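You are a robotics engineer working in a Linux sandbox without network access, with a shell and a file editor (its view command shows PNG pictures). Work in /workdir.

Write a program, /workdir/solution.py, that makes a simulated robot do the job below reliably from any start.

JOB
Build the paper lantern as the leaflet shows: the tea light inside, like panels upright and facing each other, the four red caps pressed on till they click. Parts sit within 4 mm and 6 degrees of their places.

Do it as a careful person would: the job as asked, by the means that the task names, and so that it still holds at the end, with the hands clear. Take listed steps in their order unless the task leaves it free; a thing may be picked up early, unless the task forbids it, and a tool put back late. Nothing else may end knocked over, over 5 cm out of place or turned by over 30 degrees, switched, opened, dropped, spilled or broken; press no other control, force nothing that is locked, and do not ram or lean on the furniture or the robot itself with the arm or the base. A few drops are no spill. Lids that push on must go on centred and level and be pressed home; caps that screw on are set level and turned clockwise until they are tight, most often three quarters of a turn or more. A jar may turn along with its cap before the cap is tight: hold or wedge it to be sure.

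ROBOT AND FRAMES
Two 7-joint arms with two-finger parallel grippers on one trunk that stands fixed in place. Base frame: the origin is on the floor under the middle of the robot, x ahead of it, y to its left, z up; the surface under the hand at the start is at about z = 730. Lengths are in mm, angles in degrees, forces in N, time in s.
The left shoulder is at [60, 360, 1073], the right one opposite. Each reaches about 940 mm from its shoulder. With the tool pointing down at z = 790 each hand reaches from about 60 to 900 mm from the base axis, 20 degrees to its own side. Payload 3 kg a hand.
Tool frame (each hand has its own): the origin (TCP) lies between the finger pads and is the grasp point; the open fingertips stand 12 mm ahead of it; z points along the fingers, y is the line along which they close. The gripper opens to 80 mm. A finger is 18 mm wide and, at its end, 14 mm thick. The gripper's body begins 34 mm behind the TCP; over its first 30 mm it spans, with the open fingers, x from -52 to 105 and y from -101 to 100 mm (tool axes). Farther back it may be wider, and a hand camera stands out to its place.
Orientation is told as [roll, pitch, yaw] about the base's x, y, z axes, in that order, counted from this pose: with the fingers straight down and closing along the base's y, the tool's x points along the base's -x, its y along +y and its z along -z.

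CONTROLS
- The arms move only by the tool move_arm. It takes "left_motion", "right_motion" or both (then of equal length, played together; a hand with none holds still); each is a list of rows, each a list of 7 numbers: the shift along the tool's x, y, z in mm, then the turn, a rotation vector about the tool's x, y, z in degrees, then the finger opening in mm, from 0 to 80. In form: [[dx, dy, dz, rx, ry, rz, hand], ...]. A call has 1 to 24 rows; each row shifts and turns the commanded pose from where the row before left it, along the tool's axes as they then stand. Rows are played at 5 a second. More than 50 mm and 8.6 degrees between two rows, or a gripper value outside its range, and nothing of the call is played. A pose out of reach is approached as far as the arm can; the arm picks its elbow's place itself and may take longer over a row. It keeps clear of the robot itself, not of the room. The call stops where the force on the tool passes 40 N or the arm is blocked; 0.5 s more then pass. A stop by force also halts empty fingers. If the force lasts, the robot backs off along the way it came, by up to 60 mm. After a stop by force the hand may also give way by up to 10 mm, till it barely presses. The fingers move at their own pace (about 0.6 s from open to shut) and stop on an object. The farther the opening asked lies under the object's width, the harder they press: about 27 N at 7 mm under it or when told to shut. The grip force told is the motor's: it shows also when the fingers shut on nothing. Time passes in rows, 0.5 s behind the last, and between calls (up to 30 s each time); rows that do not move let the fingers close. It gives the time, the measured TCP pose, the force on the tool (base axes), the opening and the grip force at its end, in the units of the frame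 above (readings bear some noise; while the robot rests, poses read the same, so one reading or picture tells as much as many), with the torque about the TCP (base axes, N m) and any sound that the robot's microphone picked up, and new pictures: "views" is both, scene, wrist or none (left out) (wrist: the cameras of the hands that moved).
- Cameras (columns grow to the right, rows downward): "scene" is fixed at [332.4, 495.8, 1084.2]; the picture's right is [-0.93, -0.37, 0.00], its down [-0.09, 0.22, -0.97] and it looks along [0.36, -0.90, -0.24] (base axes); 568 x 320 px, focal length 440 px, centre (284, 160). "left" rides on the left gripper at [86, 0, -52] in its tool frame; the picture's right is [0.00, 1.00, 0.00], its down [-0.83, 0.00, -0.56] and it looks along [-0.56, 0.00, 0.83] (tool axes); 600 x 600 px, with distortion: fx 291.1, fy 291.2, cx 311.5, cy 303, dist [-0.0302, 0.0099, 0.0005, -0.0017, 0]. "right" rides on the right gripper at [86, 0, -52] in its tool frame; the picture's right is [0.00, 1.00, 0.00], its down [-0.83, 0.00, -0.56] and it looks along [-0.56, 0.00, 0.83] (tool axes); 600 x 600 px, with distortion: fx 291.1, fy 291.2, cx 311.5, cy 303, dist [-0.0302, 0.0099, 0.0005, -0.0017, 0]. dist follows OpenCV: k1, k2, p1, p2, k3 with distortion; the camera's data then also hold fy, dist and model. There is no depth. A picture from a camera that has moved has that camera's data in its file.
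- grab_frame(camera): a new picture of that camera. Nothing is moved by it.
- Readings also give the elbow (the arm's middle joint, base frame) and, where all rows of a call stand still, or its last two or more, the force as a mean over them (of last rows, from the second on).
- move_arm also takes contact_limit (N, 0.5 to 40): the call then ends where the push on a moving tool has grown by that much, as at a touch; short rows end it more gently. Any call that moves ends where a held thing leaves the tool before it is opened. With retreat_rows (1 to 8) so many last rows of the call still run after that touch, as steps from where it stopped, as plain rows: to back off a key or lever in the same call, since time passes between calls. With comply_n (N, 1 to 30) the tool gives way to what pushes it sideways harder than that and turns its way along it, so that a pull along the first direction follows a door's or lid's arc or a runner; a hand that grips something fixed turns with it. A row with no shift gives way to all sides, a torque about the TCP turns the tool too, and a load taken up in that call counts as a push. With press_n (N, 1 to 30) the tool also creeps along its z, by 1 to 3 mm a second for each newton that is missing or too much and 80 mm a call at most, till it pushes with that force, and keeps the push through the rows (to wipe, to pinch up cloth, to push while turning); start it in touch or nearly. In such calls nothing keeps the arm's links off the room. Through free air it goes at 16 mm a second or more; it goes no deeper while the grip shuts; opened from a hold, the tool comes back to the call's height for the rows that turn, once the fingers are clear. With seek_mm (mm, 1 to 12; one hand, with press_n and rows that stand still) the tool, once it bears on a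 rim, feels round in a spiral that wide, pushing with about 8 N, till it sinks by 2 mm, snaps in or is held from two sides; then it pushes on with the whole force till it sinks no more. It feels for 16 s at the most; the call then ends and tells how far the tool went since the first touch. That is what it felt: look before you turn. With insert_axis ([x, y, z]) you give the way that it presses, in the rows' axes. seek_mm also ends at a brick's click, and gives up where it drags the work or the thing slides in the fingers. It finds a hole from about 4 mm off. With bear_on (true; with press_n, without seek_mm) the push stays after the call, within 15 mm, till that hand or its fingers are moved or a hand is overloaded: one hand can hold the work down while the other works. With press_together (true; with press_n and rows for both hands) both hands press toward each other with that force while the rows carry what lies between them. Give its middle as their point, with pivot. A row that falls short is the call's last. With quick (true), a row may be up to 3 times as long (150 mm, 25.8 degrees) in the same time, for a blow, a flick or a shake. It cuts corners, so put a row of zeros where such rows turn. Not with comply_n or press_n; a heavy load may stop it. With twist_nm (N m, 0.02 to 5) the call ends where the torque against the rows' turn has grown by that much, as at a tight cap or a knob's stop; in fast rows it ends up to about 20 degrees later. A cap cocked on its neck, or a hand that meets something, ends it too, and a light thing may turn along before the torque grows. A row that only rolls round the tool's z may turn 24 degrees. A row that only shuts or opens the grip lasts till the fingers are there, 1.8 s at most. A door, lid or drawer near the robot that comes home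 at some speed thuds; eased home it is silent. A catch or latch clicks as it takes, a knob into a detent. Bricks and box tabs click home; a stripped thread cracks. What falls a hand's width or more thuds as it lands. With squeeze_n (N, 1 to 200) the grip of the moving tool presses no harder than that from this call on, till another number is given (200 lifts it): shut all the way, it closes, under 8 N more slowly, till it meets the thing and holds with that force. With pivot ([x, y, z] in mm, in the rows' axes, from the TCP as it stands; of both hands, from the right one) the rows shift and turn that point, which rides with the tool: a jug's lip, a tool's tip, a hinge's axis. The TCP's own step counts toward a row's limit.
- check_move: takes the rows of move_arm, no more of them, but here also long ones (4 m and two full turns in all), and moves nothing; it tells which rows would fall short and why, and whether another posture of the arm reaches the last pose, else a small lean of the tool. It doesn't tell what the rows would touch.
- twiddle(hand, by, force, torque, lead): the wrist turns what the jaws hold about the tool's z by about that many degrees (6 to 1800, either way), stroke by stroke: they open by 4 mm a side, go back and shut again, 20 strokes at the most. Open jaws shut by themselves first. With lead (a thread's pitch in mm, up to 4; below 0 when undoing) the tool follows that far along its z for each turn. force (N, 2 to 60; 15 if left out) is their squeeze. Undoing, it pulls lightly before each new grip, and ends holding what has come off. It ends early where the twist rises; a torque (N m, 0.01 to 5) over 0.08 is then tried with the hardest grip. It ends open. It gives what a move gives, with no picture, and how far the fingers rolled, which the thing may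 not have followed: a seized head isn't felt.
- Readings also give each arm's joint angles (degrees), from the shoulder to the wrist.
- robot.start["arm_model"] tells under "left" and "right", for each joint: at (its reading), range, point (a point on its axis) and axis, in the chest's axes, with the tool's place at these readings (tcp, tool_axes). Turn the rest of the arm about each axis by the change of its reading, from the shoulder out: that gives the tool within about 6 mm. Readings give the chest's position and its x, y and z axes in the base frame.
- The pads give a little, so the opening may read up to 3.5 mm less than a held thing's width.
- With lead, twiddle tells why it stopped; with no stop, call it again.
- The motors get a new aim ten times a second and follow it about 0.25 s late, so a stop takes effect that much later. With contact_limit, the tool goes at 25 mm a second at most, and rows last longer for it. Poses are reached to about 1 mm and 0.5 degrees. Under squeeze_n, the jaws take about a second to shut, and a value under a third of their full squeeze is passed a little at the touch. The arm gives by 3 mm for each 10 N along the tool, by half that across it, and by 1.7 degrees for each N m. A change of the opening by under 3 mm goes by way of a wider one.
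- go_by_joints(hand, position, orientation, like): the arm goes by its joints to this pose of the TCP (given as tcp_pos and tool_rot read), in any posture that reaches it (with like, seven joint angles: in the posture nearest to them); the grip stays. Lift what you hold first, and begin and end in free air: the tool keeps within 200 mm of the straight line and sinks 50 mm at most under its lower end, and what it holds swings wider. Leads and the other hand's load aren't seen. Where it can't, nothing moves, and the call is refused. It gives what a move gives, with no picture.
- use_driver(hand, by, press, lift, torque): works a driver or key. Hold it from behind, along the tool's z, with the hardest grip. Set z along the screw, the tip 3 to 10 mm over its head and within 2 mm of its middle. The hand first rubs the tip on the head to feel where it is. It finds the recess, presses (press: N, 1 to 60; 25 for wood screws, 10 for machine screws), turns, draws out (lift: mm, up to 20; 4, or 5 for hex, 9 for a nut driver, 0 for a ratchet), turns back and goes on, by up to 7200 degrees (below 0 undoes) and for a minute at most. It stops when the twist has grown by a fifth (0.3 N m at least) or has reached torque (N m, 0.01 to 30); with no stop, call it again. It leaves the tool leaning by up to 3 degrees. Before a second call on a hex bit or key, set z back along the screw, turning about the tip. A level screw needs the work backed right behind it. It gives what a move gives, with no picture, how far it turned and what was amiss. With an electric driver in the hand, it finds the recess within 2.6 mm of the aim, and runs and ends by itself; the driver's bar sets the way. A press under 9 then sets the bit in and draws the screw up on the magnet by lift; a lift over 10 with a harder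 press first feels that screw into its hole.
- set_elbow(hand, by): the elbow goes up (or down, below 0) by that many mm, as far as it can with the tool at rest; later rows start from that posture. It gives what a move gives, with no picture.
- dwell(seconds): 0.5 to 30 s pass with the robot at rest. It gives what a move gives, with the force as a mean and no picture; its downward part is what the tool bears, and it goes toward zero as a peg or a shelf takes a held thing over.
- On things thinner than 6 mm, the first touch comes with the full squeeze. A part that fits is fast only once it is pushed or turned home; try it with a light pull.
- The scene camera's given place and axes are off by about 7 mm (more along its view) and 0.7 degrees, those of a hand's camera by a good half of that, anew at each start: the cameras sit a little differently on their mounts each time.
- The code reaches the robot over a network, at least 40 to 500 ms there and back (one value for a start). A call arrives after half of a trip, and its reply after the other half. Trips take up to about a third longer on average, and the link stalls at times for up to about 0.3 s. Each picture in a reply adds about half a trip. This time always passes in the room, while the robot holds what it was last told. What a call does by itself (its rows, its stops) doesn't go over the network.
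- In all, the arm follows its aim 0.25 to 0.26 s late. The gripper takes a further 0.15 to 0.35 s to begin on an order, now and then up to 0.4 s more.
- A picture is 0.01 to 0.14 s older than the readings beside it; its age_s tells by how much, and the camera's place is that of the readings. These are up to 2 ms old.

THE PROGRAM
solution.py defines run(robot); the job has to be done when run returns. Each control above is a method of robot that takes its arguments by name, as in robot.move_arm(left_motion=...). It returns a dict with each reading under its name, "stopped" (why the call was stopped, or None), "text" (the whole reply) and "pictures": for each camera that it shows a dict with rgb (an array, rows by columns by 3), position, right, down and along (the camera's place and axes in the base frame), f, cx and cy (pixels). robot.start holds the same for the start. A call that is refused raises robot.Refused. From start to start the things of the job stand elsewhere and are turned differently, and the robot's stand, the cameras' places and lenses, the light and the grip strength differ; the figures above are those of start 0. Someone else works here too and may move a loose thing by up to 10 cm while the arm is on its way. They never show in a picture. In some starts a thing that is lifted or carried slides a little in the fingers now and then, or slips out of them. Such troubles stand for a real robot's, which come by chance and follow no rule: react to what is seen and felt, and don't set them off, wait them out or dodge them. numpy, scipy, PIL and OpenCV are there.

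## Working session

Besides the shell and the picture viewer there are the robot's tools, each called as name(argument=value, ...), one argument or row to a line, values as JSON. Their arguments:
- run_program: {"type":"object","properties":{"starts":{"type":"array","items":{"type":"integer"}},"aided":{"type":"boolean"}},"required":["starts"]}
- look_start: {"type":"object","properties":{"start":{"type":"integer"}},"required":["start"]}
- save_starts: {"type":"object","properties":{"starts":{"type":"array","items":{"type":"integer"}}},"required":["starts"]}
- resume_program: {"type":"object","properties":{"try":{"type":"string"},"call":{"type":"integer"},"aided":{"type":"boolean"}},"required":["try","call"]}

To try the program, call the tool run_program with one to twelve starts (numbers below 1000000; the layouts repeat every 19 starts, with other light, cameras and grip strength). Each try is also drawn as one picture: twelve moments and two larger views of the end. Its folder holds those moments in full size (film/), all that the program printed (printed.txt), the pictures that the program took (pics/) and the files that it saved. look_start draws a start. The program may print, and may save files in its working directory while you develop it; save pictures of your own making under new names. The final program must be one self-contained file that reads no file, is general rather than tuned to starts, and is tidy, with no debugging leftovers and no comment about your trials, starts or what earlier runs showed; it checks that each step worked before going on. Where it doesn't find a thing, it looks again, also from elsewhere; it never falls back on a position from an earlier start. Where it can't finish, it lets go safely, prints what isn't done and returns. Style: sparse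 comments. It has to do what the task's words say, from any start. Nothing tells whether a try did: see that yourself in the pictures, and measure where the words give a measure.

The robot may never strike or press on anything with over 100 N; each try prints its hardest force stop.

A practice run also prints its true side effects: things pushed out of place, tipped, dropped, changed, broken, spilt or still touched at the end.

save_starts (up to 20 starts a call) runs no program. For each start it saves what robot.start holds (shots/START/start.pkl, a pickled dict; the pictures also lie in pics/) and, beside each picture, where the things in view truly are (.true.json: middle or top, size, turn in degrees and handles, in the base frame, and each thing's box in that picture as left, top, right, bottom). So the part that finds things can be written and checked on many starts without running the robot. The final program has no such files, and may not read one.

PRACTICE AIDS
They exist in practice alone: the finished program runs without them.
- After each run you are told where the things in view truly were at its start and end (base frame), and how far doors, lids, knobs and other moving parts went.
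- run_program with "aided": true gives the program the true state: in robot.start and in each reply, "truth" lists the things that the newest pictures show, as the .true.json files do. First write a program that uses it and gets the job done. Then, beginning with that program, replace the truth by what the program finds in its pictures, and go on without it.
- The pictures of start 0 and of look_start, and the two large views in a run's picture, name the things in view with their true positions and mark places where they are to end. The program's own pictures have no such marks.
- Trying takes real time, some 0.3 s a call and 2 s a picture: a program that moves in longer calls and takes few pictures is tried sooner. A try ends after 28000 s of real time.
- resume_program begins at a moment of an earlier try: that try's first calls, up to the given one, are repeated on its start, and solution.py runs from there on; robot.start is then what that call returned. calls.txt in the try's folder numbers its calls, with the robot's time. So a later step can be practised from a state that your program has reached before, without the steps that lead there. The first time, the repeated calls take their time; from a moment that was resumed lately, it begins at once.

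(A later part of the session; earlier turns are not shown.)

```bash
cd /workdir; cat src/f_job.py src/i_build.py
```

```text
# ---------------------------------------------------------------- looking round

TABLE_LEVEL = 730.0
SURE = 0.55
# Views of the base: yaw, tilt, distance, and how far aside and below it lies in the picture.
RIGHT_LOOKS = ((0, -28, 240, 0, 40), (0, 8, 240, 60, 0), (-70, 25, 200, 0, 0), (-75, 0, 240, -60, 10),
               (20, -10, 165, 0, 10), (90, 0, 220, 50, 20))
LEFT_LOOKS = ((-10, -30, 270, 30, 30), (-25, -15, 330, -40, 0), (-20, -38, 230, 0, 30), (-50, -20, 340, 0, 0))
# Views of the table: the point looked at, in the base's frame, then yaw and tilt.
LOOKOUTS = ((0, -250, 0, 10), (-20, 210, 90, 15), (-40, 200, 10, 0), (-220, -20, 0, 25), (40, 0, -60, 20),
            (-200, -280, -30, 20), (40, 90, 100, 25), (-220, 240, 45, 20), (60, -160, 60, 20), (60, 240, 50, -10))


class Workshop:
    """Knows where the parts are, and finds them again."""

    def __init__(self, robot):
        self.state = dict(robot.start, sounds=[])
        self.right, self.left = (Arm(robot, self.state, side) for side in ("right", "left"))
        self.base = Part("base", "base")
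        self.parts = [self.base]
        self.board = self.built_on = None
        self.shoved = []
        self.prints = collections.defaultdict(list)

    def other(self, arm):
        return self.left if arm is self.right else self.right

    def solids(self, *without):
        if self.board is None:
            return []
        known = [part for part in self.parts if part.pose is not None and part not in without]
        return moved(self.board, FIXTURES) + [solid for part in known for solid in part.solids()]

    def obstacles(self, arm, *without):
        other = [(B, half + 12) for B, half in self.other(arm).solids()]
        return self.solids(arm.load, *without) + other

    def floor(self, points):
        """The height of the board or the table under each point."""
        below = np.c_[points[:, :2], np.full(len(points), self.board[2, 3] - BASE_HEIGHT - 4)]
        off_board = distances(below, moved(self.board, [BOARD])) > 0
        return self.board[2, 3] - BASE_HEIGHT - BOARD_THICK * off_board

    def look(self, arm):
        view = arm.look()
        view.blocks += self.other(arm).solids()
        return view

    def among(self, views, part):
        solids = self.solids(part)
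        return [view.within(np.eye(4), solids) for view in views]

    def travel(self, arm, goal, opening=None):
        """Moves the hand clear of all known things, and tells whether it got there."""
        opening = arm.opening if opening is None or arm.load else opening
        path = arm.route(goal, self.obstacles(arm), opening)
        if path is None:
            return False
        arm.opening = float(opening)
        stopped = arm.go(*path)
        note("travel stopped", arm.side, stopped) if stopped else 0  #D
        return not stopped

    def park(self, arm):
        goal = at(*arm.shoulder + (350, 70 * arm.sign, 0)) @ down()
        if norm(arm.pose[:3, 3] - goal[:3, 3]) > 30 and not self.travel(arm, goal):
            arm.go(raised(arm.pose, max(0, goal[2, 3] - 40 - arm.pose[2, 3])), goal, contact_limit=10)

    def face(self, arm, part, unlike=(), ranges=(190, 240, 300)):
        """Brings the arm's camera to a clear view of the part, from a side other than the `unlike` views."""
        points = carry(part.pose, part.shape.skin[::1 + len(part.shape.skin) // 40])
        sight = self.solids(part) + self.other(arm).solids()
        solids = self.obstacles(arm)
        yaw_now = arm.split(arm.pose)[5]
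        other = self.other(arm).track(self.other(arm).pose)
        options = []
        for yaw, tilt, distance in itertools.product(range(-180, 180, 15), (-45, -30, -15, 0, 15, 30), ranges):
            T = arm.facing(part.middle, yaw, tilt, distance)
            if not arm.reaches(T) or arm.spare_reach(T) < 10 or cdist(arm.track(T), other).min() < 200:
                continue
            eye = (T @ arm.mount)[:3, 3]
            line = unit(eye - part.middle)
            cost = 60 * hidden(eye, points, sight, 0, 3).mean() + 0.06 * distance + 0.1 * abs(tilt)
            cost += 0.03 * abs(arm.split(T)[5] - yaw_now)
            cost += sum(120 * max(0, line @ unit(view.eye[:3, 3] - part.middle) - 0.75) for view in unlike)
            if part.kind == "panel":
                cost += 70 * max(0, 0.65 - abs(line @ part.pose[:3, 1]))
            options.append((cost, T))
        roomy = (T for _, T in sorted(options, key=lambda o: o[0]) if room(T, solids, 80) >= 22)
        return any(self.travel(arm, T, 80) for T in itertools.islice(roomy, 6))

    def find_base(self):
        arm, shape = self.right, self.base.shape
        points = np.mgrid[350:1050:8, -750:450:8, TABLE_LEVEL + 32:TABLE_LEVEL + 33].reshape(3, -1).T
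        grid = {0: span(9, 1.5), 1: span(9, 1.5), 5: span(7, 1.75)}
        for ahead, aside in ((500, 130), (480, -80), (430, 330), (380, 130)):
            if not self.travel(arm, at(*arm.shoulder + (ahead, aside, 10)) @ down(0, 12), 80):
                continue
            view = self.look(arm)
            silhouette = Silhouette(shape, [view], [])
            for peak in silhouette.peaks(points, 8):
                poses = np.array([at(*peak - shape.middle) @ rz(yaw) for yaw in span(40, 2)])
                T = silhouette.climb(poses, (1, 1, 0, 0, 0, 1))[0][0]
                T = T @ rz(wrap(heading(T[:3, 0]), 90) - heading(T[:3, 0]))
                pose, quality = locate(shape, T, [view], T, grid, (5, 5, 8, 0, 0, 3), 3)
                note("base", quality)  #D
                if quality > 0.75:
                    self.board = self.base.pose = pose
                    self.base.lost = False
                    return view
        raise Trouble("the base was not found")

    def calibrate(self, arm, looks):
        """Measures how the arm's camera sits and what its tint is. The first arm also fixes the base's pose."""
        views, before = [], self.base.pose
        for yaw, tilt, *place in looks:
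            T = arm.facing(before[:3, 3], yaw + heading(before[:3, 0]), tilt, *place)
            if arm.reaches(T) and room(T, self.obstacles(arm), 80) >= 20 and self.travel(arm, T, 80):
                views.append(self.look(arm))
        if len(views) < 2:
            raise Trouble(f"the {arm.side} camera could not get a look at the base")
        clear = self.among(views, self.base)
        arm.offset, pose, qualities = calibrate(clear, before, arm is self.left)
        note("calibrated", arm.side, six(arm.offset), six(pose), qualities)  #D
        if np.median(qualities) < 0.75:
            raise Trouble(f"the {arm.side} camera's pictures do not agree on the base")
        if arm is self.right:
            self.board = self.built_on = pose
            for part in self.parts:
                if part.pose is not None:
                    part.pose = pose @ inv(before) @ part.pose
        board = carry(pose, [(x, y, -BASE_HEIGHT) for x in range(-190, 120, 12) for y in range(-170, 120, 12)])
        shades = [sample(v.chroma(), v.project(board))[v.sees(board)] for v in self.among(views, None)]
        arm.tint = np.median(np.vstack(shades), 0) - BOARD_CHROMA
        return [arm.correct(view) for view in views]

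    def refit(self, part, views, search=6.0, spread=(3, 3, 0.5, 0.7, 0.7, 2)):
        """Fits the part near where it is thought to be, and tells whether it is there."""
        views = self.among(views, part)
        pivot, grid = at(*part.middle), {0: span(search, 1), 1: span(search, 1)}
        racked = [T for T in self.board @ np.array(PANEL_SLOTS) if part.kind == "panel"
                  and norm(carry(inv(T), part.middle) - 50 * UP) < 14 and abs(T[:3, 1] @ part.pose[:3, 1]) > 0.99]
        if racked:
            pivot, grid, spread = racked[0], {0: span(8, 1), 3: span(5, 0.5)}, (3, 0.7, 0.4, 2, 0.3, 0.7)
        pose = refine(part.shape, part.pose, views, pivot, spread)
        quality = agreement(part.shape, pose, views)[0]
        if quality < 0.72 or racked:
            pose, quality = max((pose, quality), locate(part.shape, part.pose, views, pivot, grid, spread, 3),
                                key=lambda f: f[1])
        note("refit", part.name, six(inv(pivot) @ pose @ inv(part.pose) @ pivot), quality)  #D
        show(part, pose, views)  #D
        if quality >= SURE:
            part.pose, part.lost = pose, False
        return quality >= SURE

    def search(self, part, views, near=None, standing=False):
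        """The part's likely poses with their agreement, all over the table or near a point."""
        shape, views = part.shape, self.among(views, part)
        wooden = shape.colour == "brown"
        unlike = [other for other in self.parts if other is part or (other.shape.colour == "brown") != wooden]
        alike = moved(self.board, [LEAFLET, BACKDROP]) + self.solids(*unlike)[len(FIXTURES):]
        silhouette = Silhouette(shape, views, alike)
        points = carry(self.board, np.mgrid[-400:200:7, -520:520:7, -30:130:9].reshape(3, -1).T)
        for peak in silhouette.peaks(points, 5) if near is None else [near]:
            if standing:
                poses = np.array([at(*peak) @ rz(yaw) for yaw in range(0, 90, 2)])
            else:
                poses = at(*peak) @ steps_of(np.c_[np.zeros((500, 3)), Rotation.random(500, 0).as_rotvec(degrees=True)])
            poses, fills = silhouette.climb(poses @ at(*-shape.middle), (1, 1, 1, not standing, not standing, 1))
            poses = list(poses[fills > max(0.03, 0.6 * fills[0])])
            if poses or near is not None:
                pose, quality = self.best_fit(part, [part.pose] * (near is not None) + poses, views, standing)
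                cover = silhouette.score(pose[None], of_shown=True)[0]
                note("cover", cover)  #D
                if cover > -0.05:
                    yield pose, quality

    def best_fit(self, part, poses, views, standing):
        """Fits the edges from each distinct pose, and the opposite one, and keeps the best."""
        shape, fits, tried = part.shape, [], []
        middle = at(*shape.middle)
        if not standing:
            poses = [T @ middle @ rx(turn) @ inv(middle) for T in poses for turn in (0, 180)]
        for T in poses:
            if len(tried) < (3 if standing else 24) and all(
                    np.greater(part.posed(T).miss(other), (3, 400 / (shape.size + 8))).any() for other in tried):
                tried.append(T)
                pivot = at(*carry(T, shape.middle))
                spread = (4, 4, 4, 1, 1, 4) if standing else (4, 4, 4, 8, 8, 8)
                T = locate(shape, T, views, pivot, {axis: span(4, 2) for axis in range(3)}, spread, 1)[0]
                T = refine(shape, T, views, pivot, spread)
                fits.append((T, agreement(shape, T, views)[0]))
        pose, quality = max(fits, key=lambda fit: fit[1] + 0.03 * (lean(fit[0]) < 10))
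        note("search", part.name, carry(pose, shape.middle), pose[:3, 2], quality, sorted((round(f[1], 2), round(lean(f[0]))) for f in fits)[::-1][:5])  #D
        show(part, pose, views)  #D
        return pose, quality

    def examine(self, part):
        """Measures the part's pose closely from several sides, and tells whether it is there."""
        views = []
        for _ in range(3):
            if self.face(self.right, part, views, (part.shape.size + 130, 240, 300)):
                views.append(self.look(self.right))
        for pose, quality in self.search(part, views, part.middle) if views else ():
            if quality >= SURE:
                self.settle(part, pose)
                if part.kind == "panel":
                    self.tell_top(part, views)
                return True
        return False

    def settle(self, part, pose):
        """Takes the pose over. A round part is turned to have its y level, and the base takes its load along."""
        if part.turns == ROUND:
            pose = pose @ rz(heading(-pose[2, :2]))
        if part is self.base:
            pose = at(*pose[:2, 3], self.board[2, 3]) @ rz(heading(self.board[:3, 0]) + wrap(
                heading(pose[:3, 0]) - heading(self.board[:3, 0]), 90))
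            change = pose @ inv(self.built_on)
            for other in self.parts:
                if other.seat:
                    other.pose, other.seat = change @ other.pose, Seat(change @ other.seat.pose, other.seat.entry)
            self.built_on = pose
        part.pose, part.lost = pose, False

    def tell_top(self, panel, views):
        """Turns the panel's pose over if its print shows that it is the other way up."""
        papers = [paper_in(view, panel.pose) for view in self.among(views, panel)]
        same, flipped = (np.sum(np.sort([likeness(paper[::way], known) for paper in papers
                                         for known in self.prints[panel.name]])[-3:]) for way in (1, -1))
        note("top", same / 3, flipped / 3)  #D
        if flipped > same:
            panel.pose = panel.pose @ at(0, 0, PANEL_HEIGHT) @ rx(180)

    def look_out(self, x, y, yaw, tilt):
        T = self.right.facing(carry(self.board, (x, y, -BASE_HEIGHT)), yaw, tilt, 380)
        return [self.look(self.right)] if self.right.reaches(T) and self.travel(self.right, T, 80) else []

    def find(self, part):
        """Looks where the part was, then from more and more places, till it is found."""
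        self.park(self.left)
        if part.pose is not None and self.examine(part):
            return
        part.pose, part.lost, views = None, True, []
        for count, lookout in enumerate(LOOKOUTS, 1):
            views += self.look_out(*lookout)
            if views and count in (5, len(LOOKOUTS)):
                for part.pose, _ in sorted(self.search(part, views), key=lambda fit: -fit[1])[:3]:
                    if self.examine(part):
                        return
                part.pose = None
        raise Trouble(f"the {part.name} was not found")

    def survey(self):
        self.park(self.left)
        overview = self.find_base()
        B = self.base.pose
        self.posts = [Part("post", "post", B @ slot) for slot in POST_SLOTS]
        self.panels = [Part("panel", "panel", B @ slot) for slot in PANEL_SLOTS]
        self.frame = Part("frame", "top frame", B @ FRAME_SLOT)
        self.light = Part("light", "tea light")
        self.caps = [Part("cap", "cap") for _ in range(4)]
        self.parts += [*self.posts, *self.panels, self.frame, self.light, *self.caps]

        views = self.calibrate(self.right, RIGHT_LOOKS) + [self.right.correct(overview)]
        for lookout in LOOKOUTS[:3]:
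            views += self.look_out(*lookout)
        self.park(self.right)
        views += self.calibrate(self.left, LEFT_LOOKS)
        self.park(self.left)

        for part in self.parts[1:]:
            if part.pose is None or not self.refit(part, views, 4, (2, 2, 0.3, 2, 2, 2)):
                fits = self.search(part, views, standing=True)
                part.pose = next((pose for pose, quality in fits if quality >= SURE), None)
                part.lost = part.pose is None
        for panel in self.panels:
            self.read_print(panel, views)
        note([(p.name, six(inv(self.base.pose) @ p.pose)) for p in self.parts if not p.lost])  #D

    def read_print(self, panel, views):
        """Names an upright panel by its colour, and remembers how its print looks."""
        if panel.lost:
            raise Trouble("a panel is missing from its rack")
        points, views = carry(panel.pose, PAPER[::4, ::4].reshape(-1, 3)), self.among(views, panel)
        shares = {"red": 0.0, "blue": 0.0}
        for view, colour in itertools.product(views, shares):
            squareness = (unit(view.eye[:3, 3] - panel.middle) @ panel.pose[:3, 1]) ** 2
            shares[colour] += squareness * sample(view.mask(colour), view.project(points))[view.sees(points)].sum()
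        panel.name = "blossom panel" if shares["red"] > shares["blue"] else "wave panel"
        self.prints[panel.name] += sorted((paper_in(view, panel.pose) for view in views), key=norm)[-3:]


# ---------------------------------------------------------------- the leaflet's steps

class Builder(Rescuer):
    def steps(self):
        return {"the tea light": [self.light], "the posts": self.posts,
                "the blossom panels": [p for p in self.panels if "blossom" in p.name],
                "the wave panels": [p for p in self.panels if "wave" in p.name],
                "the top frame": [self.frame], "the caps": self.caps}

    def pins(self):
        """Where the four pins leave the posts: as seen once a post stands, else as drawn."""
        B, out = self.base.pose, []
        for sx, sy in CORNERS:
            drawn = carry(B, (sx * PITCH, sy * PITCH, POST_BODY))
            seen = [carry(post.pose, (0, 0, POST_BODY)) for post in self.posts if post.seat]
            out.append(np.r_[next((p for p in seen if norm(p - drawn) < 8), drawn)[:2], drawn[2]])
        return np.array(out)

    def seats_for(self, part):
        B, pins = self.base.pose, self.pins()
        if part.kind == "light":
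            return [Seat(B, 7)]
        if part.kind == "post":
            return [Seat(B @ at(sx * PITCH, sy * PITCH), TENON) for sx, sy in CORNERS]
        if part.kind == "panel":
            pairs = ((0, 1), (2, 3)) if "blossom" in part.name else ((0, 2), (1, 3))
            return [Seat(at(*(pins[i] + pins[j]) / 2 - POST_BODY * UP) @ rz(heading(pins[j] - pins[i])), POST_BODY)
                    for i, j in pairs]
        if part.kind == "frame":
            return [Seat(at(*pins.mean(0)) @ rz(heading(B[:3, 0])), PIN)]
        return [Seat(at(*pin + FRAME_THICK * UP), PIN - FRAME_THICK) for pin in pins]

    def free_seats(self, part):
        taken = [other.seat.pose[:3, 3] for other in self.parts if other.seat and other.kind == part.kind]
        return [seat for seat in self.seats_for(part) if all(norm(seat.pose[:3, 3] - t) > 20 for t in taken)]

    def hemmed_in(self):
        """The loose caps that the hand could hardly get at once the lantern stands."""
        lantern = [box((-62, 62), (-62, 62), (0, POST_BODY)),
                   box((-FRAME_HALF, FRAME_HALF), (-FRAME_HALF, FRAME_HALF), (POST_BODY, POST_BODY + FRAME_THICK))]
        later = [*self.posts, *self.panels, self.frame, self.light]
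        out = []
        for cap in self.caps:
            if cap.seat is None and not cap.lost:
                solids = self.solids(cap, *later) + moved(self.base.pose, lantern)
                if not any(plan_move(self.right, cap, seat, solids, 45) for seat in self.seats_for(cap)[::3]):
                    out.append(cap)
        return out

    def next_plan(self, loose):
        """The next move for a step with these parts still loose."""
        seats = self.free_seats(loose[0])
        loose = sorted(loose, key=lambda part: -norm(part.middle - self.right.shoulder))
        if loose[0].kind in ("light", "post"):
            for cap in self.hemmed_in():
                plan = self.plan(cap, self.rests(cap), 90)
                if plan:
                    return plan
                loose.sort(key=lambda part: norm(part.middle - cap.middle))
                seats = [max(seats, key=lambda seat: norm(seat.pose[:3, 3] - cap.middle))]
        for limit, part in itertools.product((45, 120), loose):
            plan = self.plan(part, seats, limit)
            if plan:
                return plan
            if limit == 45 and part is loose[-1]:
                plan = self.relay(loose, seats)
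                if plan:
                    return plan
        return None

    def relay(self, loose, seats):
        """A move to a resting place from which the lantern is in easy reach."""
        for part in loose:
            solids = self.solids(part)
            rests = [rest for rest in self.rests(part) if norm(rest.pose[:3, 3] - part.pose[:3, 3]) > 20
                     and any(plan_move(self.right, part.posed(rest.pose), seat, solids, 30) for seat in seats)]
            plan = self.plan(part, rests)
            if plan:
                return plan
        return None

    def advance(self, loose):
        """Makes one move: finds what is lost, sets right what has fallen, else goes on with the step."""
        for part in self.parts:
            if part.lost:
                self.find(part)
        if any(self.set_right(part) for part in self.parts if part.seat is None and part.fallen):
            return
        plan = self.next_plan(loose)
        if plan:
            self.carry_out(plan)
        elif not any(self.shove(part) for part in loose):
            loose[0].lost = True
            raise Trouble(f"the {loose[0].name} cannot be gripped where it is")

    def do_step(self, parts):
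        troubles = collections.Counter()
        for _ in range(6 * len(parts) + 30):
            loose = [part for part in parts if part.seat is None]
            if not loose:
                return
            try:
                self.advance(loose)
            except Trouble as trouble:
                print(trouble)
                note("TROUBLE", trouble)  #D
                troubles[str(trouble)] += 1
                self.free_hands()
                if troubles[str(trouble)] > 5:
                    raise
            checkpoint(self, "")  #D
        raise Trouble("the step took too many moves")

    def free_hands(self):
        for arm in (self.right, self.left):
            if arm.load:
                self.set_aside(arm)

    def press_home(self, cap):
        """Presses a cap that sits on its pin from above, with shut fingers."""
        arm, solids = self.right, self.solids(cap)
        options = [s for tilt in TILTS[:9] for s in stances(arm, cap, cap.pose, at(0, 0, 34) @ down(0, tilt), 30)]
        stance = roomiest(sorted(options, key=lambda s: s.cost), 0, solids, 200)
        if stance and self.travel(arm, raised(stance.tool, 25), 0):
            arm.go(stance.tool, pace=5.0, contact_limit=3)
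            self.click(arm, cap, (5, 9, 13))
            arm.rise(30)

    def build(self):
        for parts in self.steps().values():
            self.do_step(parts)
        for cap in 2 * self.caps:
            if not cap.clicked:
                self.press_home(cap)

    def undone(self):
        if not hasattr(self, "caps"):
            return ["everything"]
        left = [name for name, parts in self.steps().items() if not parts or any(p.seat is None for p in parts)]
        return left or ["the click of a cap"] * any(not cap.clicked for cap in self.caps)

    def stand_down(self):
        for action in (self.free_hands, lambda: self.park(self.left), lambda: self.park(self.right)):
            try:
                action()
            except Trouble as trouble:
                print(trouble)


def run(robot):
    job = Builder(robot)
    try:
        job.survey()
        checkpoint(job, "surveyed")  #D
        job.build()
    except Trouble as trouble:
        print("Giving up:", trouble)
    finally:
        job.stand_down()
        undone = job.undone()
        print("Not done: " + ", ".join(undone) if undone else "The lantern is built.")
```

```bash
cd /workdir; cat src/g_hand.py src/z_dev.py
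```

```text
# ---------------------------------------------------------------- handling

class Handler(Workshop):
    """Takes one part from where it is to a seat."""

    def plan(self, part, seats, limit=120.0):
        """The cheapest way to move the part to one of the seats that the arm also confirms."""
        solids = self.solids(part)
        barred = collections.defaultdict(list)
        for _ in range(5):
            best = None
            for bound in sorted({min(limit, 30), limit}):
                for (arm, extra), seat in itertools.product(((self.right, 0), (self.left, 10)), seats):
                    plan = plan_move(arm, part, seat, solids, (best.cost if best else bound) - extra, barred[arm, seat])
                    best = plan._replace(cost=plan.cost + extra) if plan else best
                if best:
                    break
            if best is None:
                return None
            take, leave = best.take.tool, best.leave.tool
            self.park(self.other(best.arm))
            if best.arm.can([raised(take, 25), take, raised(leave, best.seat.entry + 14), leave]):
                return best
            note("cannot", best.arm.side, best.arm.split(take), best.arm.split(leave))  #D
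            barred[best.arm, best.seat].append(best.grip)
        return None

    def confirm(self, arm, part, search):
        if not self.refit(part, [self.look(arm)], search):
            part.lost = True
            raise Trouble(f"the {part.name} is not where it was")

    def confirm_base(self, views):
        quality, shown = agreement(self.base.shape, self.base.pose, self.among(views, self.base))
        note("base seen", quality, shown)  #D
        if shown >= 25 and quality < 0.3:
            self.base.lost = True
            raise Trouble("the base is not where it was")

    def pick(self, plan):
        """Takes the part, looking twice on the way in."""
        arm, part, take = plan.arm, plan.part, plan.take
        note("PICK", part.name, arm.side, plan.cost, arm.split(take.tool), take.opening, arm.split(plan.leave.tool))  #D
        planned, edge_on = part.middle, part.kind == "panel"
        grip = inv(part.pose) @ take.tool @ at(0, -arm.midway, 0)
        clear = part.top - take.tool[2, 3] + 18
        if edge_on and self.face(arm, part):
            self.confirm(arm, part, 12)
        if not self.travel(arm, arm.drawn_in(backed(part.pose @ grip, clear + 35)), max(take.opening, 44)):
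            raise Trouble(f"no way leads to the {part.name}")
        if not edge_on:
            self.confirm(arm, part, 12)
        if norm(part.middle - planned) > (8 if edge_on else 4):
            raise Trouble(f"the {part.name} has shifted")
        arm.opening = float(take.opening)
        arm.go(arm.drawn_in(backed(part.pose @ grip, clear + 3)), pace=20.0)
        if not edge_on:
            self.confirm(arm, part, 4)
        goal = part.pose @ grip
        arm.align(arm.drawn_in(backed(goal, clear)), within=0.9)
        if arm.go(backed(goal, 2.5), pace=5.0, contact_limit=5):
            arm.rise(clear + 10)
            part.lost = True
            raise Trouble(f"the fingers met something beside the {part.name}")
        arm.align(goal, within=0.4)
        self.grasp(arm, part, GRIPS[part.kind][plan.grip][1])

    def grasp(self, arm, part, grip):
        """Shuts the fingers round the part and lifts it."""
        opening = arm.opening
        arm.set_fingers(0)
        note("gripped", arm.gap, arm.read("wrist_force"))  #D
        if not max(part.width - 4.5, 1.5) < arm.gap < part.width + 1.5:
            self.let_go(arm, part, opening)
            part.lost = True
            raise Trouble(f"the fingers missed the {part.name}")
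        arm.load, arm.hold = part, at(0, arm.midway, 0) @ inv(grip)
        part.seat, part.clicked = None, False
        self.listen()
        if arm.rise(25, 8.0):
            raise Trouble(f"the {part.name} did not come free")

    def measure_hold(self, arm, watched):
        """Fits the held part to fresh pictures, as it may have slid in the fingers. The other hand may watch too."""
        part, helper, views = arm.load, self.other(arm), []
        if watched and self.face(helper, part, ranges=(240, 300, 360)):
            views.append(self.look(helper))
        views.append(self.look(arm))
        self.park(helper)
        self.confirm_base(views)
        views = [view.within(arm.pose) for view in self.among(views, part)]
        sag = ry(math.degrees(math.atan2(-arm.pose[2, 0], -arm.pose[2, 2])))
        spread, good = (4, 1, 4, 0.7, 4, 0.7), 0.8
        if part.kind == "cap":
            # One camera can hardly tell how far off a cap is, and things slide downward.
            spread, good = (2 if watched else 0.25, 1, 3, 0, 2, 0), 0.62
        hold, quality = locate(part.shape, arm.hold, views, sag, {1: span(2.5, 0.25), 2: np.arange(5.0)}, spread, 4)
        first = quality  #D
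        for turn in (0, 16):
            if quality < good:
                grid = {0: span(10, 1), 2: np.arange(-8.0, 25), 4: span(turn, 1)}
                other, better = locate(part.shape, arm.hold, views, sag, grid, spread, 8)
                if better > quality + 0.06:
                    hold, quality = other, better
        note("hold", part.name, six(hold @ inv(arm.hold)), first, quality, arm.gap)  #D
        show(part, hold, views)  #D
        if quality >= SURE:
            arm.hold, part.pose = hold, arm.pose @ hold
        if quality >= 0.7 and part.kind != "frame":
            arm.midway = -inv(hold)[1, 3]

    def sink(self, arm, seat, entry, seek):
        """Lets the held part down with a light push, and tells whether it got to the bottom."""
        def height():
            return arm.load.pose[2, 3] - seat[2, 3]

        for _ in range(8):
            before = height()
            if 20 < before < entry - 5:
                arm.go(raised(arm.pose, 5 - before), pace=5.0, contact_limit=8, comply_n=3)
            arm.press(5, 10)
            note("sunk", six(inv(seat) @ arm.load.pose), arm.read("wrist_force"))  #D
            if arm.read("wrist_force")[2] < 2.5 and before - height() > 1.5 and height() > -3:
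                continue
            if height() < 3:
                return True
            if before - height() > 1.5:
                continue
            if not seek or height() < entry - 6:
                return False
            seek = False
            arm.press(8, 10, seek_mm=4)
            note("sought", six(inv(seat) @ arm.load.pose), arm.read("wrist_force"))  #D
        return False

    def put(self, arm, seat, pose, opening):
        """Carries the held part over the seat, lines it up, lets it in and lets go. `pose` is the seat's, turned to suit."""
        part = arm.load
        between_pins = part.kind == "panel" and seat.final
        over = seat.entry + (PIN + 8 if between_pins else 14)
        if not self.travel(arm, arm.drawn_in(raised(pose, over) @ inv(arm.hold))):
            raise Trouble(f"no way leads to the place for the {part.name}")
        foot = (0, 0, -TENON if part.kind == "post" else 0)
        for attempt in range(6):
            self.measure_hold(arm, part.kind == "panel" or attempt > 0)
            goal, tip = pose @ inv(arm.hold), carry(arm.hold, foot)
            if between_pins:
                arm.align(arm.drawn_in(raised(goal, over - 3)), tip, 0.8)
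                arm.go(raised(goal, seat.entry + 3), pace=5.0, contact_limit=3)
            arm.align(raised(goal, seat.entry + 3), tip, 0.3 if seat.entry else 1.0)
            note("aligned", six(inv(pose) @ part.pose), arm.read("wrist_force"))  #D
            if self.sink(arm, pose, seat.entry, attempt in (2, 4)):
                break
            arm.rise(over - (part.pose[2, 3] - pose[2, 3]), 8.0)
        else:
            self.base.lost = seat.final
            raise Trouble(f"the {part.name} did not go in")
        if part.kind == "cap" and seat.final:
            self.click(arm, part, (8, 11, 14))
        self.let_go(arm, part, opening)
        self.check(arm, part, seat, pose)

    def click(self, arm, cap, forces):
        """Presses harder and harder till the cap is heard to snap, then eases off."""
        for force in forces:
            self.listen(cap)
            if not cap.clicked:
                arm.press(force, 6)
                note("cap", force, arm.pose[2, 3] - self.base.pose[2, 3], arm.read("wrist_force"))  #D
        arm.press(2, 5)
        self.listen(cap)

    def listen(self, cap=None):
        """A snap is the cap at hand going home. A pop may be any cap coming loose."""
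        for sound in self.state["sounds"]:
            if sound == "snap" and cap:
                cap.clicked = True
            elif sound == "pop":
                for other in self.caps:
                    other.clicked = False
        self.state["sounds"] = []

    def let_go(self, arm, part, opening):
        arm.load = None
        arm.set_fingers(opening)
        arm.rise(max(part.top - arm.pose[2, 3], 0) + 40, 12.0)

    def check(self, arm, part, seat, pose):
        """Looks whether the part sits on its seat, from a second place if the first look doesn't show it."""
        part.pose = pose
        if part.kind == "panel":
            self.face(arm, part)
        views = [self.look(arm)]
        seen = self.refit(part, views, 4, (2, 2, 2, 2, 2, 2))
        if not seen or any(np.greater(part.miss(seat.pose), (2.5, 3.5))):
            part.pose = pose
            if self.face(arm, part, unlike=views):
                views.append(self.look(arm))
            seen = self.refit(part, views, 6, (3, 3, 3, 3, 3, 3))
        note("LEFT", part.name, six(inv(pose) @ part.pose), seen)  #D
        if not seen:
            part.lost = True
            raise Trouble(f"the {part.name} is not where it was put")
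        if seat.final and any(np.greater(part.miss(seat.pose), (3.5, 5))):
            raise Trouble(f"the {part.name} does not sit right")
        part.seat = seat if seat.final else None

    def carry_out(self, plan):
        self.pick(plan)
        self.put(plan.arm, plan.seat, plan.leave.part, plan.leave.opening)

    def rests(self, part, tips=(0,)):
        """Free places outside the lantern where the part rests safely, tipped by one of these angles. Best first."""
        others = [solid for other in self.parts if other is not part and other.pose is not None for solid in other.solids()]
        seats = []
        for tip in tips:
            lowest = carry(ry(tip), part.shape.corners)[:, 2].min()
            tipped = at(-carry(ry(tip), part.shape.middle)[0], 0, -lowest) @ ry(tip) if tip else np.eye(4)
            if part.kind in RACKS and (part.kind == "panel" or not tip):
                slots, entry = RACKS[part.kind]
                places = [self.board @ slot @ tipped for slot in slots]
                seats += [Seat(T, entry, False) for T in places if clearance(part.posed(T).solids(), others) > 3]
            else:
                solids = self.solids(part)[2:]
                places = [self.board @ at(x, y, -BASE_HEIGHT) @ rz(90) @ tipped
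                          for x in (-170, -145) for y in range(-200, 101, 20)]
                places.sort(key=lambda T: 0.02 * norm(T[:3, 3] - part.middle) - clearance(part.posed(T).solids(), solids, 60))
                seats += [Seat(T, 0, False) for T in places[:2]]
        return seats

    def set_aside(self, arm):
        """Puts the held part down in a safe place."""
        part = arm.load
        self.park(self.other(arm))
        solids, grip = self.solids(part), inv(arm.hold)
        for seat in self.rests(part, (0, 90, -90, 180)[:dict(frame=1, panel=4).get(part.kind, 3)]):
            leave = roomiest(stances(arm, part, seat.pose, grip, seat.entry + 14), part.width, solids, 200)
            if leave and arm.load:
                try:
                    return self.put(arm, seat, leave.part, leave.opening)
                except Trouble as trouble:
                    print(trouble)
        if arm.load:
            depth = carry(part.pose, part.shape.corners)[:, 2].min() - self.floor(part.middle[None])[0]
            arm.go(raised(arm.pose, -depth), pace=5.0, contact_limit=4)
            self.let_go(arm, part, part.width + 13)
            part.lost = True


# ---- practice hooks
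import pickle as _pickle, traceback as _tb, time as _time, base64 as _b64, zlib as _zlib
np.set_printoptions(precision=2, suppress=True, linewidth=220)
_D = dict(n=0, t=0, shows=[], log=None, replies=[], resume=None)


def six(T):
    return np.r_[T[:3, 3], turn_of(T)]


def _fmt(a):
    if isinstance(a, (float, np.floating)):
        return f"{a:.2f}"
    if isinstance(a, (list, tuple)):
        return "[" + " ".join(map(_fmt, a)) + "]"
    if isinstance(a, dict):
        return "{" + " ".join(f"{k}:{_fmt(v)}" for k, v in a.items()) + "}"
    if isinstance(a, np.ndarray) and a.ndim == 1:
        return "(" + " ".join(f"{v:.1f}" for v in a) + ")"
    return str(a)


def note(*a):
    if _D["log"] is None:
        _D["log"] = open("log.txt", "w")
    print(_D["n"], f"{_D['t']:.0f}s", *map(_fmt, a), file=_D["log"], flush=True)


def show(part, T, views):
    for view in views[-2:]:
        sh = part.shape
        uv = view.project(carry(T, sh.points[outline(sh, T, view)]))
        A = uv if len(uv) else np.array([[0, 0], [599, 599]])
        c, half, n = (A.min(0) + A.max(0)) / 2, (A.max(0) - A.min(0)).max() / 2 + 25, 400
        sc = n / (2 * half)
        M = np.array([[-sc, 0, n / 2 + sc * c[0]], [0, -sc, n / 2 + sc * c[1]]])
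        im = cv2.warpAffine(view.rgb[:, :, ::-1].astype(np.uint8), M, (n, n), flags=cv2.INTER_CUBIC)
        im = (255 * (im / 255.) ** .8).astype(np.uint8)
        for q in uv @ M[:, :2].T + M[:, 2]:
            cv2.circle(im, (int(q[0] * 16), int(q[1] * 16)), 12, (0, 255, 0), -1, cv2.LINE_AA, 4)
        _D["shows"].append(1)
        cv2.imwrite(f"fit_{_D['n']:04d}_{len(_D['shows']):03d}.jpg", im)


def checkpoint(job, name):
    def plain(o):
        d = {k: v for k, v in vars(o).items() if k not in ("robot", "state", "shape", "load")}
        if d.get("seat"):
            d["seat"] = vars(d["seat"])
        return d
    index = {id(p): i for i, p in enumerate(job.parts)}
    def ref(v):
        if isinstance(v, Part):
            return ("part", index[id(v)])
        if isinstance(v, list):
            return [ref(x) for x in v]
        return v
    data = dict(parts=[plain(p) for p in job.parts], right=plain(job.right), left=plain(job.left), n=_D["n"],
                state={k: v for k, v in job.state.items() if k != "pictures"},
                job={k: ref(v) for k, v in vars(job).items() if k not in ("state", "right", "left", "parts")})
    _pickle.dump(data, open(f"check_{_D['n']:04d}.pkl", "wb"))


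def restore(data, robot):
    job = Builder.__new__(Builder)
    job.state = dict(data["state"])
    job.parts = []
    for d in data["parts"]:
        p = Part(d["kind"], d["name"])
        vars(p).update(d)
        if d.get("seat"):
            p.seat = Seat.__new__(Seat)
            vars(p.seat).update(d["seat"])
        job.parts.append(p)
    def deref(v):
        if isinstance(v, tuple) and v and isinstance(v[0], str) and v[0] == "part":
            return job.parts[v[1]]
        return [deref(x) for x in v] if isinstance(v, list) else v
    vars(job).update({k: deref(v) for k, v in data["job"].items()})
    vars(job).setdefault("shoved", []); vars(job).setdefault("built_on", job.base.pose)
    for side in ("right", "left"):
        arm = Arm.__new__(Arm)
        vars(arm).update(data[side], robot=robot, state=job.state, load=None)
        setattr(job, side, arm)
    return job


class _Tap:
    def __init__(self, robot):
        self.r, self.start, self.Refused = robot, robot.start, robot.Refused
        self.f = open("replies.pkl", "wb")
        self.save("start", {}, robot.start)

    def save(self, name, kw, reply):
        slim = {k: v for k, v in reply.items() if k != "pictures"}
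        slim["pictures"] = {c: {k: v for k, v in p.items() if k != "rgb"} for c, p in (reply.get("pictures") or {}).items()}
        _pickle.dump((name, kw, slim), self.f)
        self.f.flush()

    def __getattr__(self, name):
        def call(**kw):
            _D["n"] += 1
            try:
                reply = getattr(self.r, name)(**kw)
            except self.Refused as e:
                note("  refused", name, e)
                self.save(name, kw, dict(refused=str(e)))
                raise
            self.save(name, kw, reply)
            _D["t"] = reply.get("t", _D["t"])
            text = reply.get("text", "")
            if name == "check_move":
                if "fall short:" in text:
                    note("  check:", text[:200])
            elif name != "grab_frame":
                extra = [l for l in text.split("\n") if not l.startswith(("t:", "left_", "right_", "chest", "stops so far", "left joints allow", "right joints allow"))]
                if extra:
                    note("  reply:", " | ".join(extra)[:260])
            return reply
        return call


_run = run


def run(robot):
    t0 = _time.process_time()
    try:
        if _D["resume"]:
            data = _pickle.loads(_zlib.decompress(_b64.b64decode(_D["resume"])))
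            _D["n"] = data["n"]
            job = restore(data, _Tap(robot))
            try:
                globals().get("experiment", Builder.build)(job)
            except Trouble as trouble:
                print("Not finished:", trouble)
            job.stand_down()
            print("undone", job.undone())
        else:
            _run(_Tap(robot))
    except Exception:
        note(_tb.format_exc())
        print(_tb.format_exc()[-600:])
    note("end; cpu", _time.process_time() - t0)
```

```bash
cd /workdir; cat src/c_vision.py
```

```text
# ---------------------------------------------------------------- vision

# Tests on log(red / green), log(blue / green) and green, once the camera's tint is taken off.
COLOURS = dict(
    brown=lambda u, v, g: (u - v > 0.2) & (u < 0.55) & (v > -0.45) & (g < 112),
    red=lambda u, v, g: u > 0.55,
    white=lambda u, v, g: (u - v > -0.07) & (u - v < 0.2) & (g > 135),
    blue=lambda u, v, g: v - u > 0.42,
    paper=lambda u, v, g: (u > 0.55) | (v - u > 0.3) | ((u - v > -0.12) & (u - v < 0.2) & (g > 120)),
)
BOARD_CHROMA = np.array([-0.095, 0.085])


def camera_pose(picture):
    u, _, v = np.linalg.svd(np.array([picture["right"], picture["down"], picture["along"]], float).T)
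    T = at(*picture["position"])
    T[:3, :3] = u @ v
    return T


def sample(image, uv):
    flat = uv.reshape(-1, 2).astype(np.float32)
    count = len(flat)
    flat = np.pad(flat, ((0, -count % 1024), (0, 0))).reshape(-1, 1024, 2)
    out = cv2.remap(image, flat, None, cv2.INTER_LINEAR, borderMode=cv2.BORDER_CONSTANT)
    return out.reshape(-1, *image.shape[2:])[:count].reshape(*uv.shape[:-1], *image.shape[2:])


class View:
    """A picture, its camera's pose and the solids that block its sight."""

    def __init__(self, picture, offset, tint, blocks):
        self.rgb = np.ascontiguousarray(picture["rgb"][..., :3], np.float32)
        self.tint = tint
        self.told = camera_pose(picture)
        self.eye = self.told @ offset
        self.focal = np.array([picture["f"], picture.get("fy", picture["f"])], float)
        self.centre = np.array([picture["cx"], picture["cy"]], float)
        self.dist = np.array(picture.get("dist", np.zeros(5)), float)
        self.blocks = blocks
        self.tensors = {}

    def within(self, frame, blocks=()):
        """The same picture told in another frame, with more things in the way."""
        other = copy.copy(self)
        other.eye = inv(frame) @ self.eye
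        other.blocks = moved(inv(frame), self.blocks + list(blocks))
        return other

    def project(self, points):
        q = (points - self.eye[:3, 3]) @ self.eye[:3, :3]
        depth = np.maximum(q[..., 2], 1e-3)
        x, y = np.clip(q[..., 0] / depth, -1.9, 1.9), np.clip(q[..., 1] / depth, -1.9, 1.9)
        k1, k2, p1, p2, k3 = self.dist
        r2 = x * x + y * y
        g = 1 + r2 * (k1 + r2 * (k2 + r2 * k3))
        bent = np.stack([x * g + 2 * p1 * x * y + p2 * (r2 + 2 * x * x),
                         y * g + 2 * p2 * x * y + p1 * (r2 + 2 * y * y)], -1)
        return bent * self.focal + self.centre

    def rays(self, uv):
        K = np.array([[self.focal[0], 0, self.centre[0]], [0, self.focal[1], self.centre[1]], [0, 0, 1]])
        flat = cv2.undistortPoints(np.array(uv, float).reshape(-1, 1, 2), K, self.dist).reshape(-1, 2)
        return unit(np.c_[flat, np.ones(len(flat))] @ self.eye[:3, :3].T)

    def on_level(self, uv, z):
        d = self.rays(uv)
        return self.eye[:3, 3] + d * ((z - self.eye[2, 3]) / np.minimum(d[:, 2], -1e-3))[:, None]

    def sees(self, points, grow=0.7, short=2.5):
        uv = self.project(points)
        inside = (uv > 4).all(1) & (uv < np.array(self.rgb.shape[1::-1]) - 5).all(1)
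        ahead = (points - self.eye[:3, 3]) @ self.eye[:3, 2] > 15
        return inside & ahead & ~hidden(self.eye[:3, 3], points, self.blocks, grow, short)

    def chroma(self):
        logs = np.log(cv2.GaussianBlur(self.rgb, (0, 0), 0.8) + 6)
        return logs[..., (0, 2)] - logs[..., 1:2]

    def mask(self, colour):
        u, v = np.moveaxis(self.chroma() - self.tint, 2, 0)
        mask = COLOURS[colour](u, v, self.rgb[..., 1]).astype(np.float32)
        return cv2.morphologyEx(mask, cv2.MORPH_CLOSE, np.ones((3, 3)))

    def tensor(self, blur):
        """Squared colour gradients relative to the brightness, as xx, xy, yy."""
        if blur not in self.tensors:
            soft = cv2.GaussianBlur(self.rgb, (0, 0), 0.8)
            level = soft.mean(2, keepdims=True) + 40
            gx, gy = (cv2.Sobel(soft, -1, a, 1 - a) / (8 * level) for a in (1, 0))
            J = np.dstack([(gx * gx).sum(2), (gx * gy).sum(2), (gy * gy).sum(2)])
            J /= (J[..., :1] + J[..., 2:]) + 0.04 ** 2
            self.tensors[blur] = cv2.GaussianBlur(J, (0, 0), blur)
        return self.tensors[blur]


def outline(shape, T, view):
    """Indices of the edge points that show in the view."""
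    eye = carry(inv(T), view.eye[:3, 3])
    to_eye = unit(eye - shape.points)
    a, b = (to_eye * shape.n1).sum(1), (to_eye * shape.n2).sum(1)
    index = np.flatnonzero((a * b < 0) | (shape.drawn & (np.minimum(a, b) > 0.12)))
    points = shape.points[index]
    return index[view.sees(carry(T, points)) & ~hidden(eye, points, shape.screens, -0.2, 0.5)]


def normals(view, points, along):
    uv = view.project(points)
    t = unit(view.project(points + 0.2 * along) - uv)
    return uv, np.stack([t[..., 1], -t[..., 0]], -1)


def match(shape, T, view, reach):
    """For each shown edge point, the nearest strong picture edge across it."""
    index = outline(shape, T, view)
    if not len(index):
        return index, np.zeros((0, 2)), np.zeros((0, 2)), 0
    uv, n = normals(view, carry(T, shape.points[index]), shape.along[index] @ T[:3, :3].T)
    s = span(reach + 3, 0.5)
    line = uv[:, None] + n[:, None] * s[:, None]
    t = n[:, None, ::-1] * (1, -1)
    colour = sum(sample(view.rgb, line + k * t) for k in (-0.8, 0, 0.8)) / 3
    slope = np.linalg.norm(gaussian_filter1d(colour, 1.3, axis=1, order=1), axis=2) * 2
    left, mid, right = slope[:, 4:-6], slope[:, 5:-5], slope[:, 6:-4]
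    strength = mid / (colour.mean(2)[:, 5:-5] + 40)
    peak = (mid >= left) & (mid > right) & (strength > 0.025)
    worth = peak * np.sqrt(strength) * np.exp(-0.5 * (s[5:-5] / reach) ** 2)
    pick = np.arange(len(uv)), worth.argmax(1)
    shift = s[5:-5][pick[1]] + 0.25 * (left - right)[pick] / np.minimum((left - 2 * mid + right)[pick], -1e-6)
    found = worth[pick] > 0
    return index[found], (uv + n * shift[:, None])[found], n[found], len(index)


def misfit(shape, T, view, matches):
    index, uv, n, _ = matches
    return ((view.project(carry(T, shape.points[index])) - uv) * n).sum(1)


def agreement(shape, T, views):
    """The share of the shown edge points that lie on a picture edge, and their number."""
    hits = shown = 0
    for view in views:
        matches = match(shape, T, view, 1.5)
        hits += np.exp(-0.5 * (misfit(shape, T, view, matches) / 0.8) ** 2).sum()
        shown += matches[3]
    return hits / max(shown, 25), shown


def refine(shape, T, views, pivot, spread, reaches=(3.5, 2.5, 1.5, 1.5)):
    """Fits the pose by steps in the pivot's axes, each held back by its spread (0 locks it)."""
    spread = np.array(spread, float)
    free = np.flatnonzero(spread)
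    rest = inv(pivot) @ T
    x = np.zeros(6)
    for reach in reaches:
        matched = [match(shape, pivot @ step(x) @ rest, view, reach) for view in views]

        def errors(x):
            T = pivot @ step(x) @ rest
            return np.concatenate([misfit(shape, T, v, m) for v, m in zip(views, matched)])

        for _ in range(3):
            r = errors(x)
            J = np.stack([(errors(x + 0.01 * np.eye(6)[i]) - r) / 0.01 for i in free], 1)
            w = 1 / (1 + (r / (0.35 * reach)) ** 2) ** 2
            prior = 1 / spread[free] ** 2
            x[free] -= np.linalg.solve(J.T @ (J * w[:, None]) + np.diag(prior), J.T @ (w * r) + prior * x[free])
    return pivot @ step(x) @ rest


def scores(shape, T, views, poses, blur):
    """How well picture edges run along the outline at each pose near T."""
    total, count = np.zeros(len(poses)), 0
    for view in views:
        index = outline(shape, T, view)
        index = index[::1 + len(index) // 130]
        if not len(index):
            continue
        count += len(index)
        for i in range(0, len(poses), 1500):
            R = poses[i:i + 1500, :3, :3].transpose(0, 2, 1)
            uv, n = normals(view, shape.points[index] @ R + poses[i:i + 1500, None, :3, 3], shape.along[index] @ R)
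            J = sample(view.tensor(blur), uv)
            across = J[..., 0] * n[..., 0] ** 2 + 2 * J[..., 1] * n[..., 0] * n[..., 1] + J[..., 2] * n[..., 1] ** 2
            total[i:i + 1500] += (2 * across - J[..., 0] - J[..., 2]).sum(1)
    return total / max(count, 25)


def locate(shape, T, views, pivot, grid, spread, tries=5):
    """Searches a grid of steps {axis: values} round T, then fits. Gives pose and agreement."""
    steps = np.zeros((int(np.prod([len(v) for v in grid.values()])), 6))
    steps[:, list(grid)] = list(itertools.product(*grid.values()))
    poses = pivot @ steps_of(steps) @ inv(pivot) @ T
    pace = np.ones(6)
    for axis, values in grid.items():
        pace[axis] = values[1] - values[0] if len(values) > 1 else 1
    pixels = max(v.focal[0] / norm(carry(T, shape.middle) - v.eye[:3, 3]) for v in views) * pace[min(grid)]
    score = scores(shape, T, views, poses, float(np.clip(round(pixels * 0.8) / 2, 0.5, 3)))
    best = (T, 0.0)
    for _ in range(tries):
        i = score.argmax()
        if score[i] <= 0:
            break
        score[(np.abs(steps - steps[i]) <= 2.1 * pace).all(1)] = -1
        fitted = refine(shape, poses[i], views, pivot @ at(*steps[i, :3]), spread)
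        quality = agreement(shape, fitted, views)[0]
        if quality > best[1]:
            best = (fitted, quality)
    return best


def calibrate(views, base, base_known):
    """The camera's true place on its mount and the base's pose, from several views of the base."""
    shape = SHAPES["base"]
    grid = {0: span(11, 1), 1: span(11, 1), 5: span(3, 1)}
    poses = [locate(shape, base, [view], base, grid, (5, 5, 6, 0.7, 0.7, 2))[0] for view in views]
    spread = np.array([6, 6, 6, 0.7, 0.7, 0.7] + [0.02 if base_known else 30] * 4)
    x = np.zeros(10)

    def placed(x):
        for view in views:
            view.eye = view.told @ step(x[:6])
        return base @ at(*x[6:9]) @ rz(x[9])

    for reach in (1.5, 3.0, 1.5, 1.5):
        matched = [match(shape, T, view, reach) for T, view in zip(poses, views)]

        def errors(x):
            T = placed(x)
            return np.concatenate([misfit(shape, T, v, m) for v, m in zip(views, matched)] + [0.5 * x / spread])

        x = least_squares(errors, x, loss="soft_l1", f_scale=0.5).x
        x = least_squares(errors, x, loss="cauchy", f_scale=0.5).x
        poses = [placed(x)] * len(views)
    return step(x[:6]), poses[0], [agreement(shape, poses[0], [view])[0] for view in views]


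PAPER = np.array([[(x, 0, PANEL_HEIGHT / 2 + z) for x in span(36, 1)] for z in span(44, 1)])


def paper_in(view, pose):
    """A panel's print, straightened, without its shading and blank where it is hidden."""
    points = carry(pose, PAPER)
    seen = view.sees(points.reshape(-1, 3), 2.0).reshape(points.shape[:2]).astype(np.float32)
    shade = np.log(sample(view.rgb[..., 1], view.project(points)) + 10) * seen
    return (shade - cv2.GaussianBlur(shade, (0, 0), 7) / (cv2.GaussianBlur(seen, (0, 0), 7) + 1e-6)) * seen


def likeness(a, b):
    """How alike two straightened prints are, from either face."""
    a = a[3:-3, 3:-3]
    return max(cv2.matchTemplate(np.ascontiguousarray(c), a, cv2.TM_CCORR).max() for c in (b, b[:, ::-1])) / (
        norm(a) * norm(b) + 1e-6)


class Silhouette:
    """Scores poses by how well the part would cover the patches of its colour that nothing known explains."""

    def __init__(self, shape, views, alike):
        self.shape, self.layers = shape, []
        for view in views:
            height, width = view.rgb.shape[:2]
            uv = np.stack(np.meshgrid(np.arange(1, width, 3), np.arange(1, height, 3)), -1)
            eye, rays = view.eye[:3, 3], view.rays(uv)
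            known, twins = (cv2.resize(depths(eye, rays, *things).reshape(uv.shape[:2]).astype(np.float32),
                                       (width, height), interpolation=cv2.INTER_NEAREST)
                            for things in ((view.blocks, 0), (alike, 3)))
            mask = view.mask(shape.colour)
            gain = np.where(mask > 0, twins > known + 5, -0.6).astype(np.float32)
            self.layers.append((view, np.dstack([cv2.GaussianBlur(gain, (0, 0), 1.5), cv2.dilate(known, np.ones((3, 3)))])))

    def gains(self, points):
        """Per view: what each point adds to the score, whether it shows, and the line of sight."""
        for view, layer in self.layers:
            sight = points - view.eye[:3, 3]
            far = np.linalg.norm(sight, axis=-1)
            gain, known = np.moveaxis(sample(layer, view.project(points)), -1, 0)
            shows = (far < known + 2) & (sight @ view.eye[:3, 2] > 15)
            yield gain * shows, shows, sight / far[..., None]

    def score(self, poses, of_shown=False):
        R = poses[:, :3, :3].transpose(0, 2, 1)
        points, areas = self.shape.skin @ R + poses[:, None, :3, 3], self.shape.areas @ R
        total = shown = 0
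        for gain, shows, sight in self.gains(points):
            area = np.abs((areas * sight).sum(2))
            total, shown = total + (gain * area).sum(1), shown + (shows * area).sum(1)
        return total / (shown + 1 if of_shown else np.abs(self.shape.areas).sum() * len(self.layers) / 2)

    def peaks(self, points, count):
        """The points that most views show in the part's colour, well apart."""
        worth = sum(gain for gain, _, _ in self.gains(points))
        for _ in range(count):
            if worth.max() > 0.7:
                near = np.linalg.norm(points - points[worth.argmax()], axis=1) < 1.2 * self.shape.size + 8
                yield np.average(points[near], 0, np.maximum(worth[near], 0) ** 4)
                worth[near] = -1

    def climb(self, poses, freedom=(1, 1, 1, 1, 1, 1), rounds=45):
        """Improves the poses by ever smaller random steps, keeping the better ones. Best first."""
        chance = np.random.default_rng(0)
        middle = at(*self.shape.middle)
        poses, score = poses @ middle, self.score(poses)
        for i, size in enumerate(np.geomspace(1, 0.08, rounds)):
            if i % 5 == 4:
                keep = np.argsort(-score)[:max(40, int(0.7 * len(poses)))]
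                poses, score = poses[keep], score[keep]
            x = chance.normal(size=(len(poses), 6)) * (chance.random((len(poses), 6)) < 0.5) * freedom
            moves = steps_of(x * size * np.repeat((3 + 0.2 * self.shape.size, 25), 3))
            tried = moves @ poses
            tried[:, :3, 3] = poses[:, :3, 3] + moves[:, :3, 3]
            worth = self.score(tried @ inv(middle))
            poses[worth > score], score = tried[worth > score], np.maximum(score, worth)
        order = np.argsort(-score)
        return poses[order] @ inv(middle), score[order]
```

resume_program(
  try="020_start25",
  call=295,
)

```text
start 25: the program ran to its end; ended at 783 s after 168 calls; force stops 0; side effects: none; picture: runs/023_start25/film.png
truly, at the start (base frame, mm): battery tea light middle [517.0, 126.0, 757.0], turned -123.0 degrees; lantern post middle [597.0, -35.0, 813.0], turned -90.0 degrees; lantern post middle [649.0, -35.0, 813.0], turned -90.0 degrees; lantern post middle [701.0, -35.0, 813.0], turned -90.0 degrees; lantern post middle [753.0, -35.0, 813.0], turned -90.0 degrees; red blossom paper panel middle [581.0, 85.0, 793.0], turned -90.0 degrees; red blossom paper panel middle [697.0, 85.0, 793.0], turned -90.0 degrees; blue wave paper panel middle [639.0, 85.0, 793.0], turned -90.0 degrees; blue wave paper panel middle [755.0, 85.0, 793.0], turned -90.0 degrees; lantern top frame middle [675.0, -440.0, 755.0], turned -90.0 degrees; red lantern cap middle [460.0, -162.0, 739.0], turned 4.0 degrees; red lantern cap middle [548.0, -433.0, 748.0], turned 103.0 degrees; red lantern cap middle [652.0, -287.0, 748.0], turned -80.0 degrees; red lantern cap middle [537.0, -166.0, 748.0], turned 25.0 degrees; lantern base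 middle [705.0, -180.0, 755.0], turned -90.0 degrees; lantern board middle [772.0, -180.0, 744.0], turned -90.0 degrees
truly, at the end (base frame, mm): battery tea light middle [705.0, -179.0, 783.0], turned -123.0 degrees; lantern post middle [653.0, -128.0, 819.0], turned 0.0 degrees; lantern post middle [757.0, -128.0, 819.0], turned -90.0 degrees; lantern post middle [653.0, -232.0, 819.0], turned -90.0 degrees; lantern post middle [757.0, -232.0, 819.0], turned -90.0 degrees; red blossom paper panel middle [445.0, -335.0, 732.0], turned -90.0 degrees; red blossom paper panel middle [698.0, 85.0, 793.0], turned -90.0 degrees; blue wave paper panel middle [640.0, 85.0, 793.0], turned -90.0 degrees; blue wave paper panel middle [756.0, 85.0, 793.0], turned -90.0 degrees; lantern top frame middle [675.0, -440.0, 755.0], turned -90.0 degrees; red lantern cap middle [460.0, -162.0, 739.0], turned 4.0 degrees; red lantern cap middle [549.0, -433.0, 748.0], turned 103.0 degrees; red lantern cap middle [652.0, -287.0, 748.0], turned -80.0 degrees; red lantern cap middle [537.0, -166.0, 748.0], turned 25.0 degrees
[-255.71 -175.35  -32.84] 90
the blossom panel could not be pried up
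[-256.16 -175.51  -33.  ] 90
the blossom panel could not be pried up
[-256.26 -175.51  -33.1 ] 90
the blossom panel could not be pried up
[-256.5  -175.69  -33.14] 90
the blossom panel could not be pried up
[-258.88 -175.43  -32.99] 90
True
[-254.53 -174.95  -32.86] 90
the blossom panel could not be pried up
[-259.27 -175.01  -33.02] 90
True
[-259.35 -154.59  -33.23] 90
True
undone ['the blossom panels', 'the wave panels', 'the top frame', 'the caps']
```

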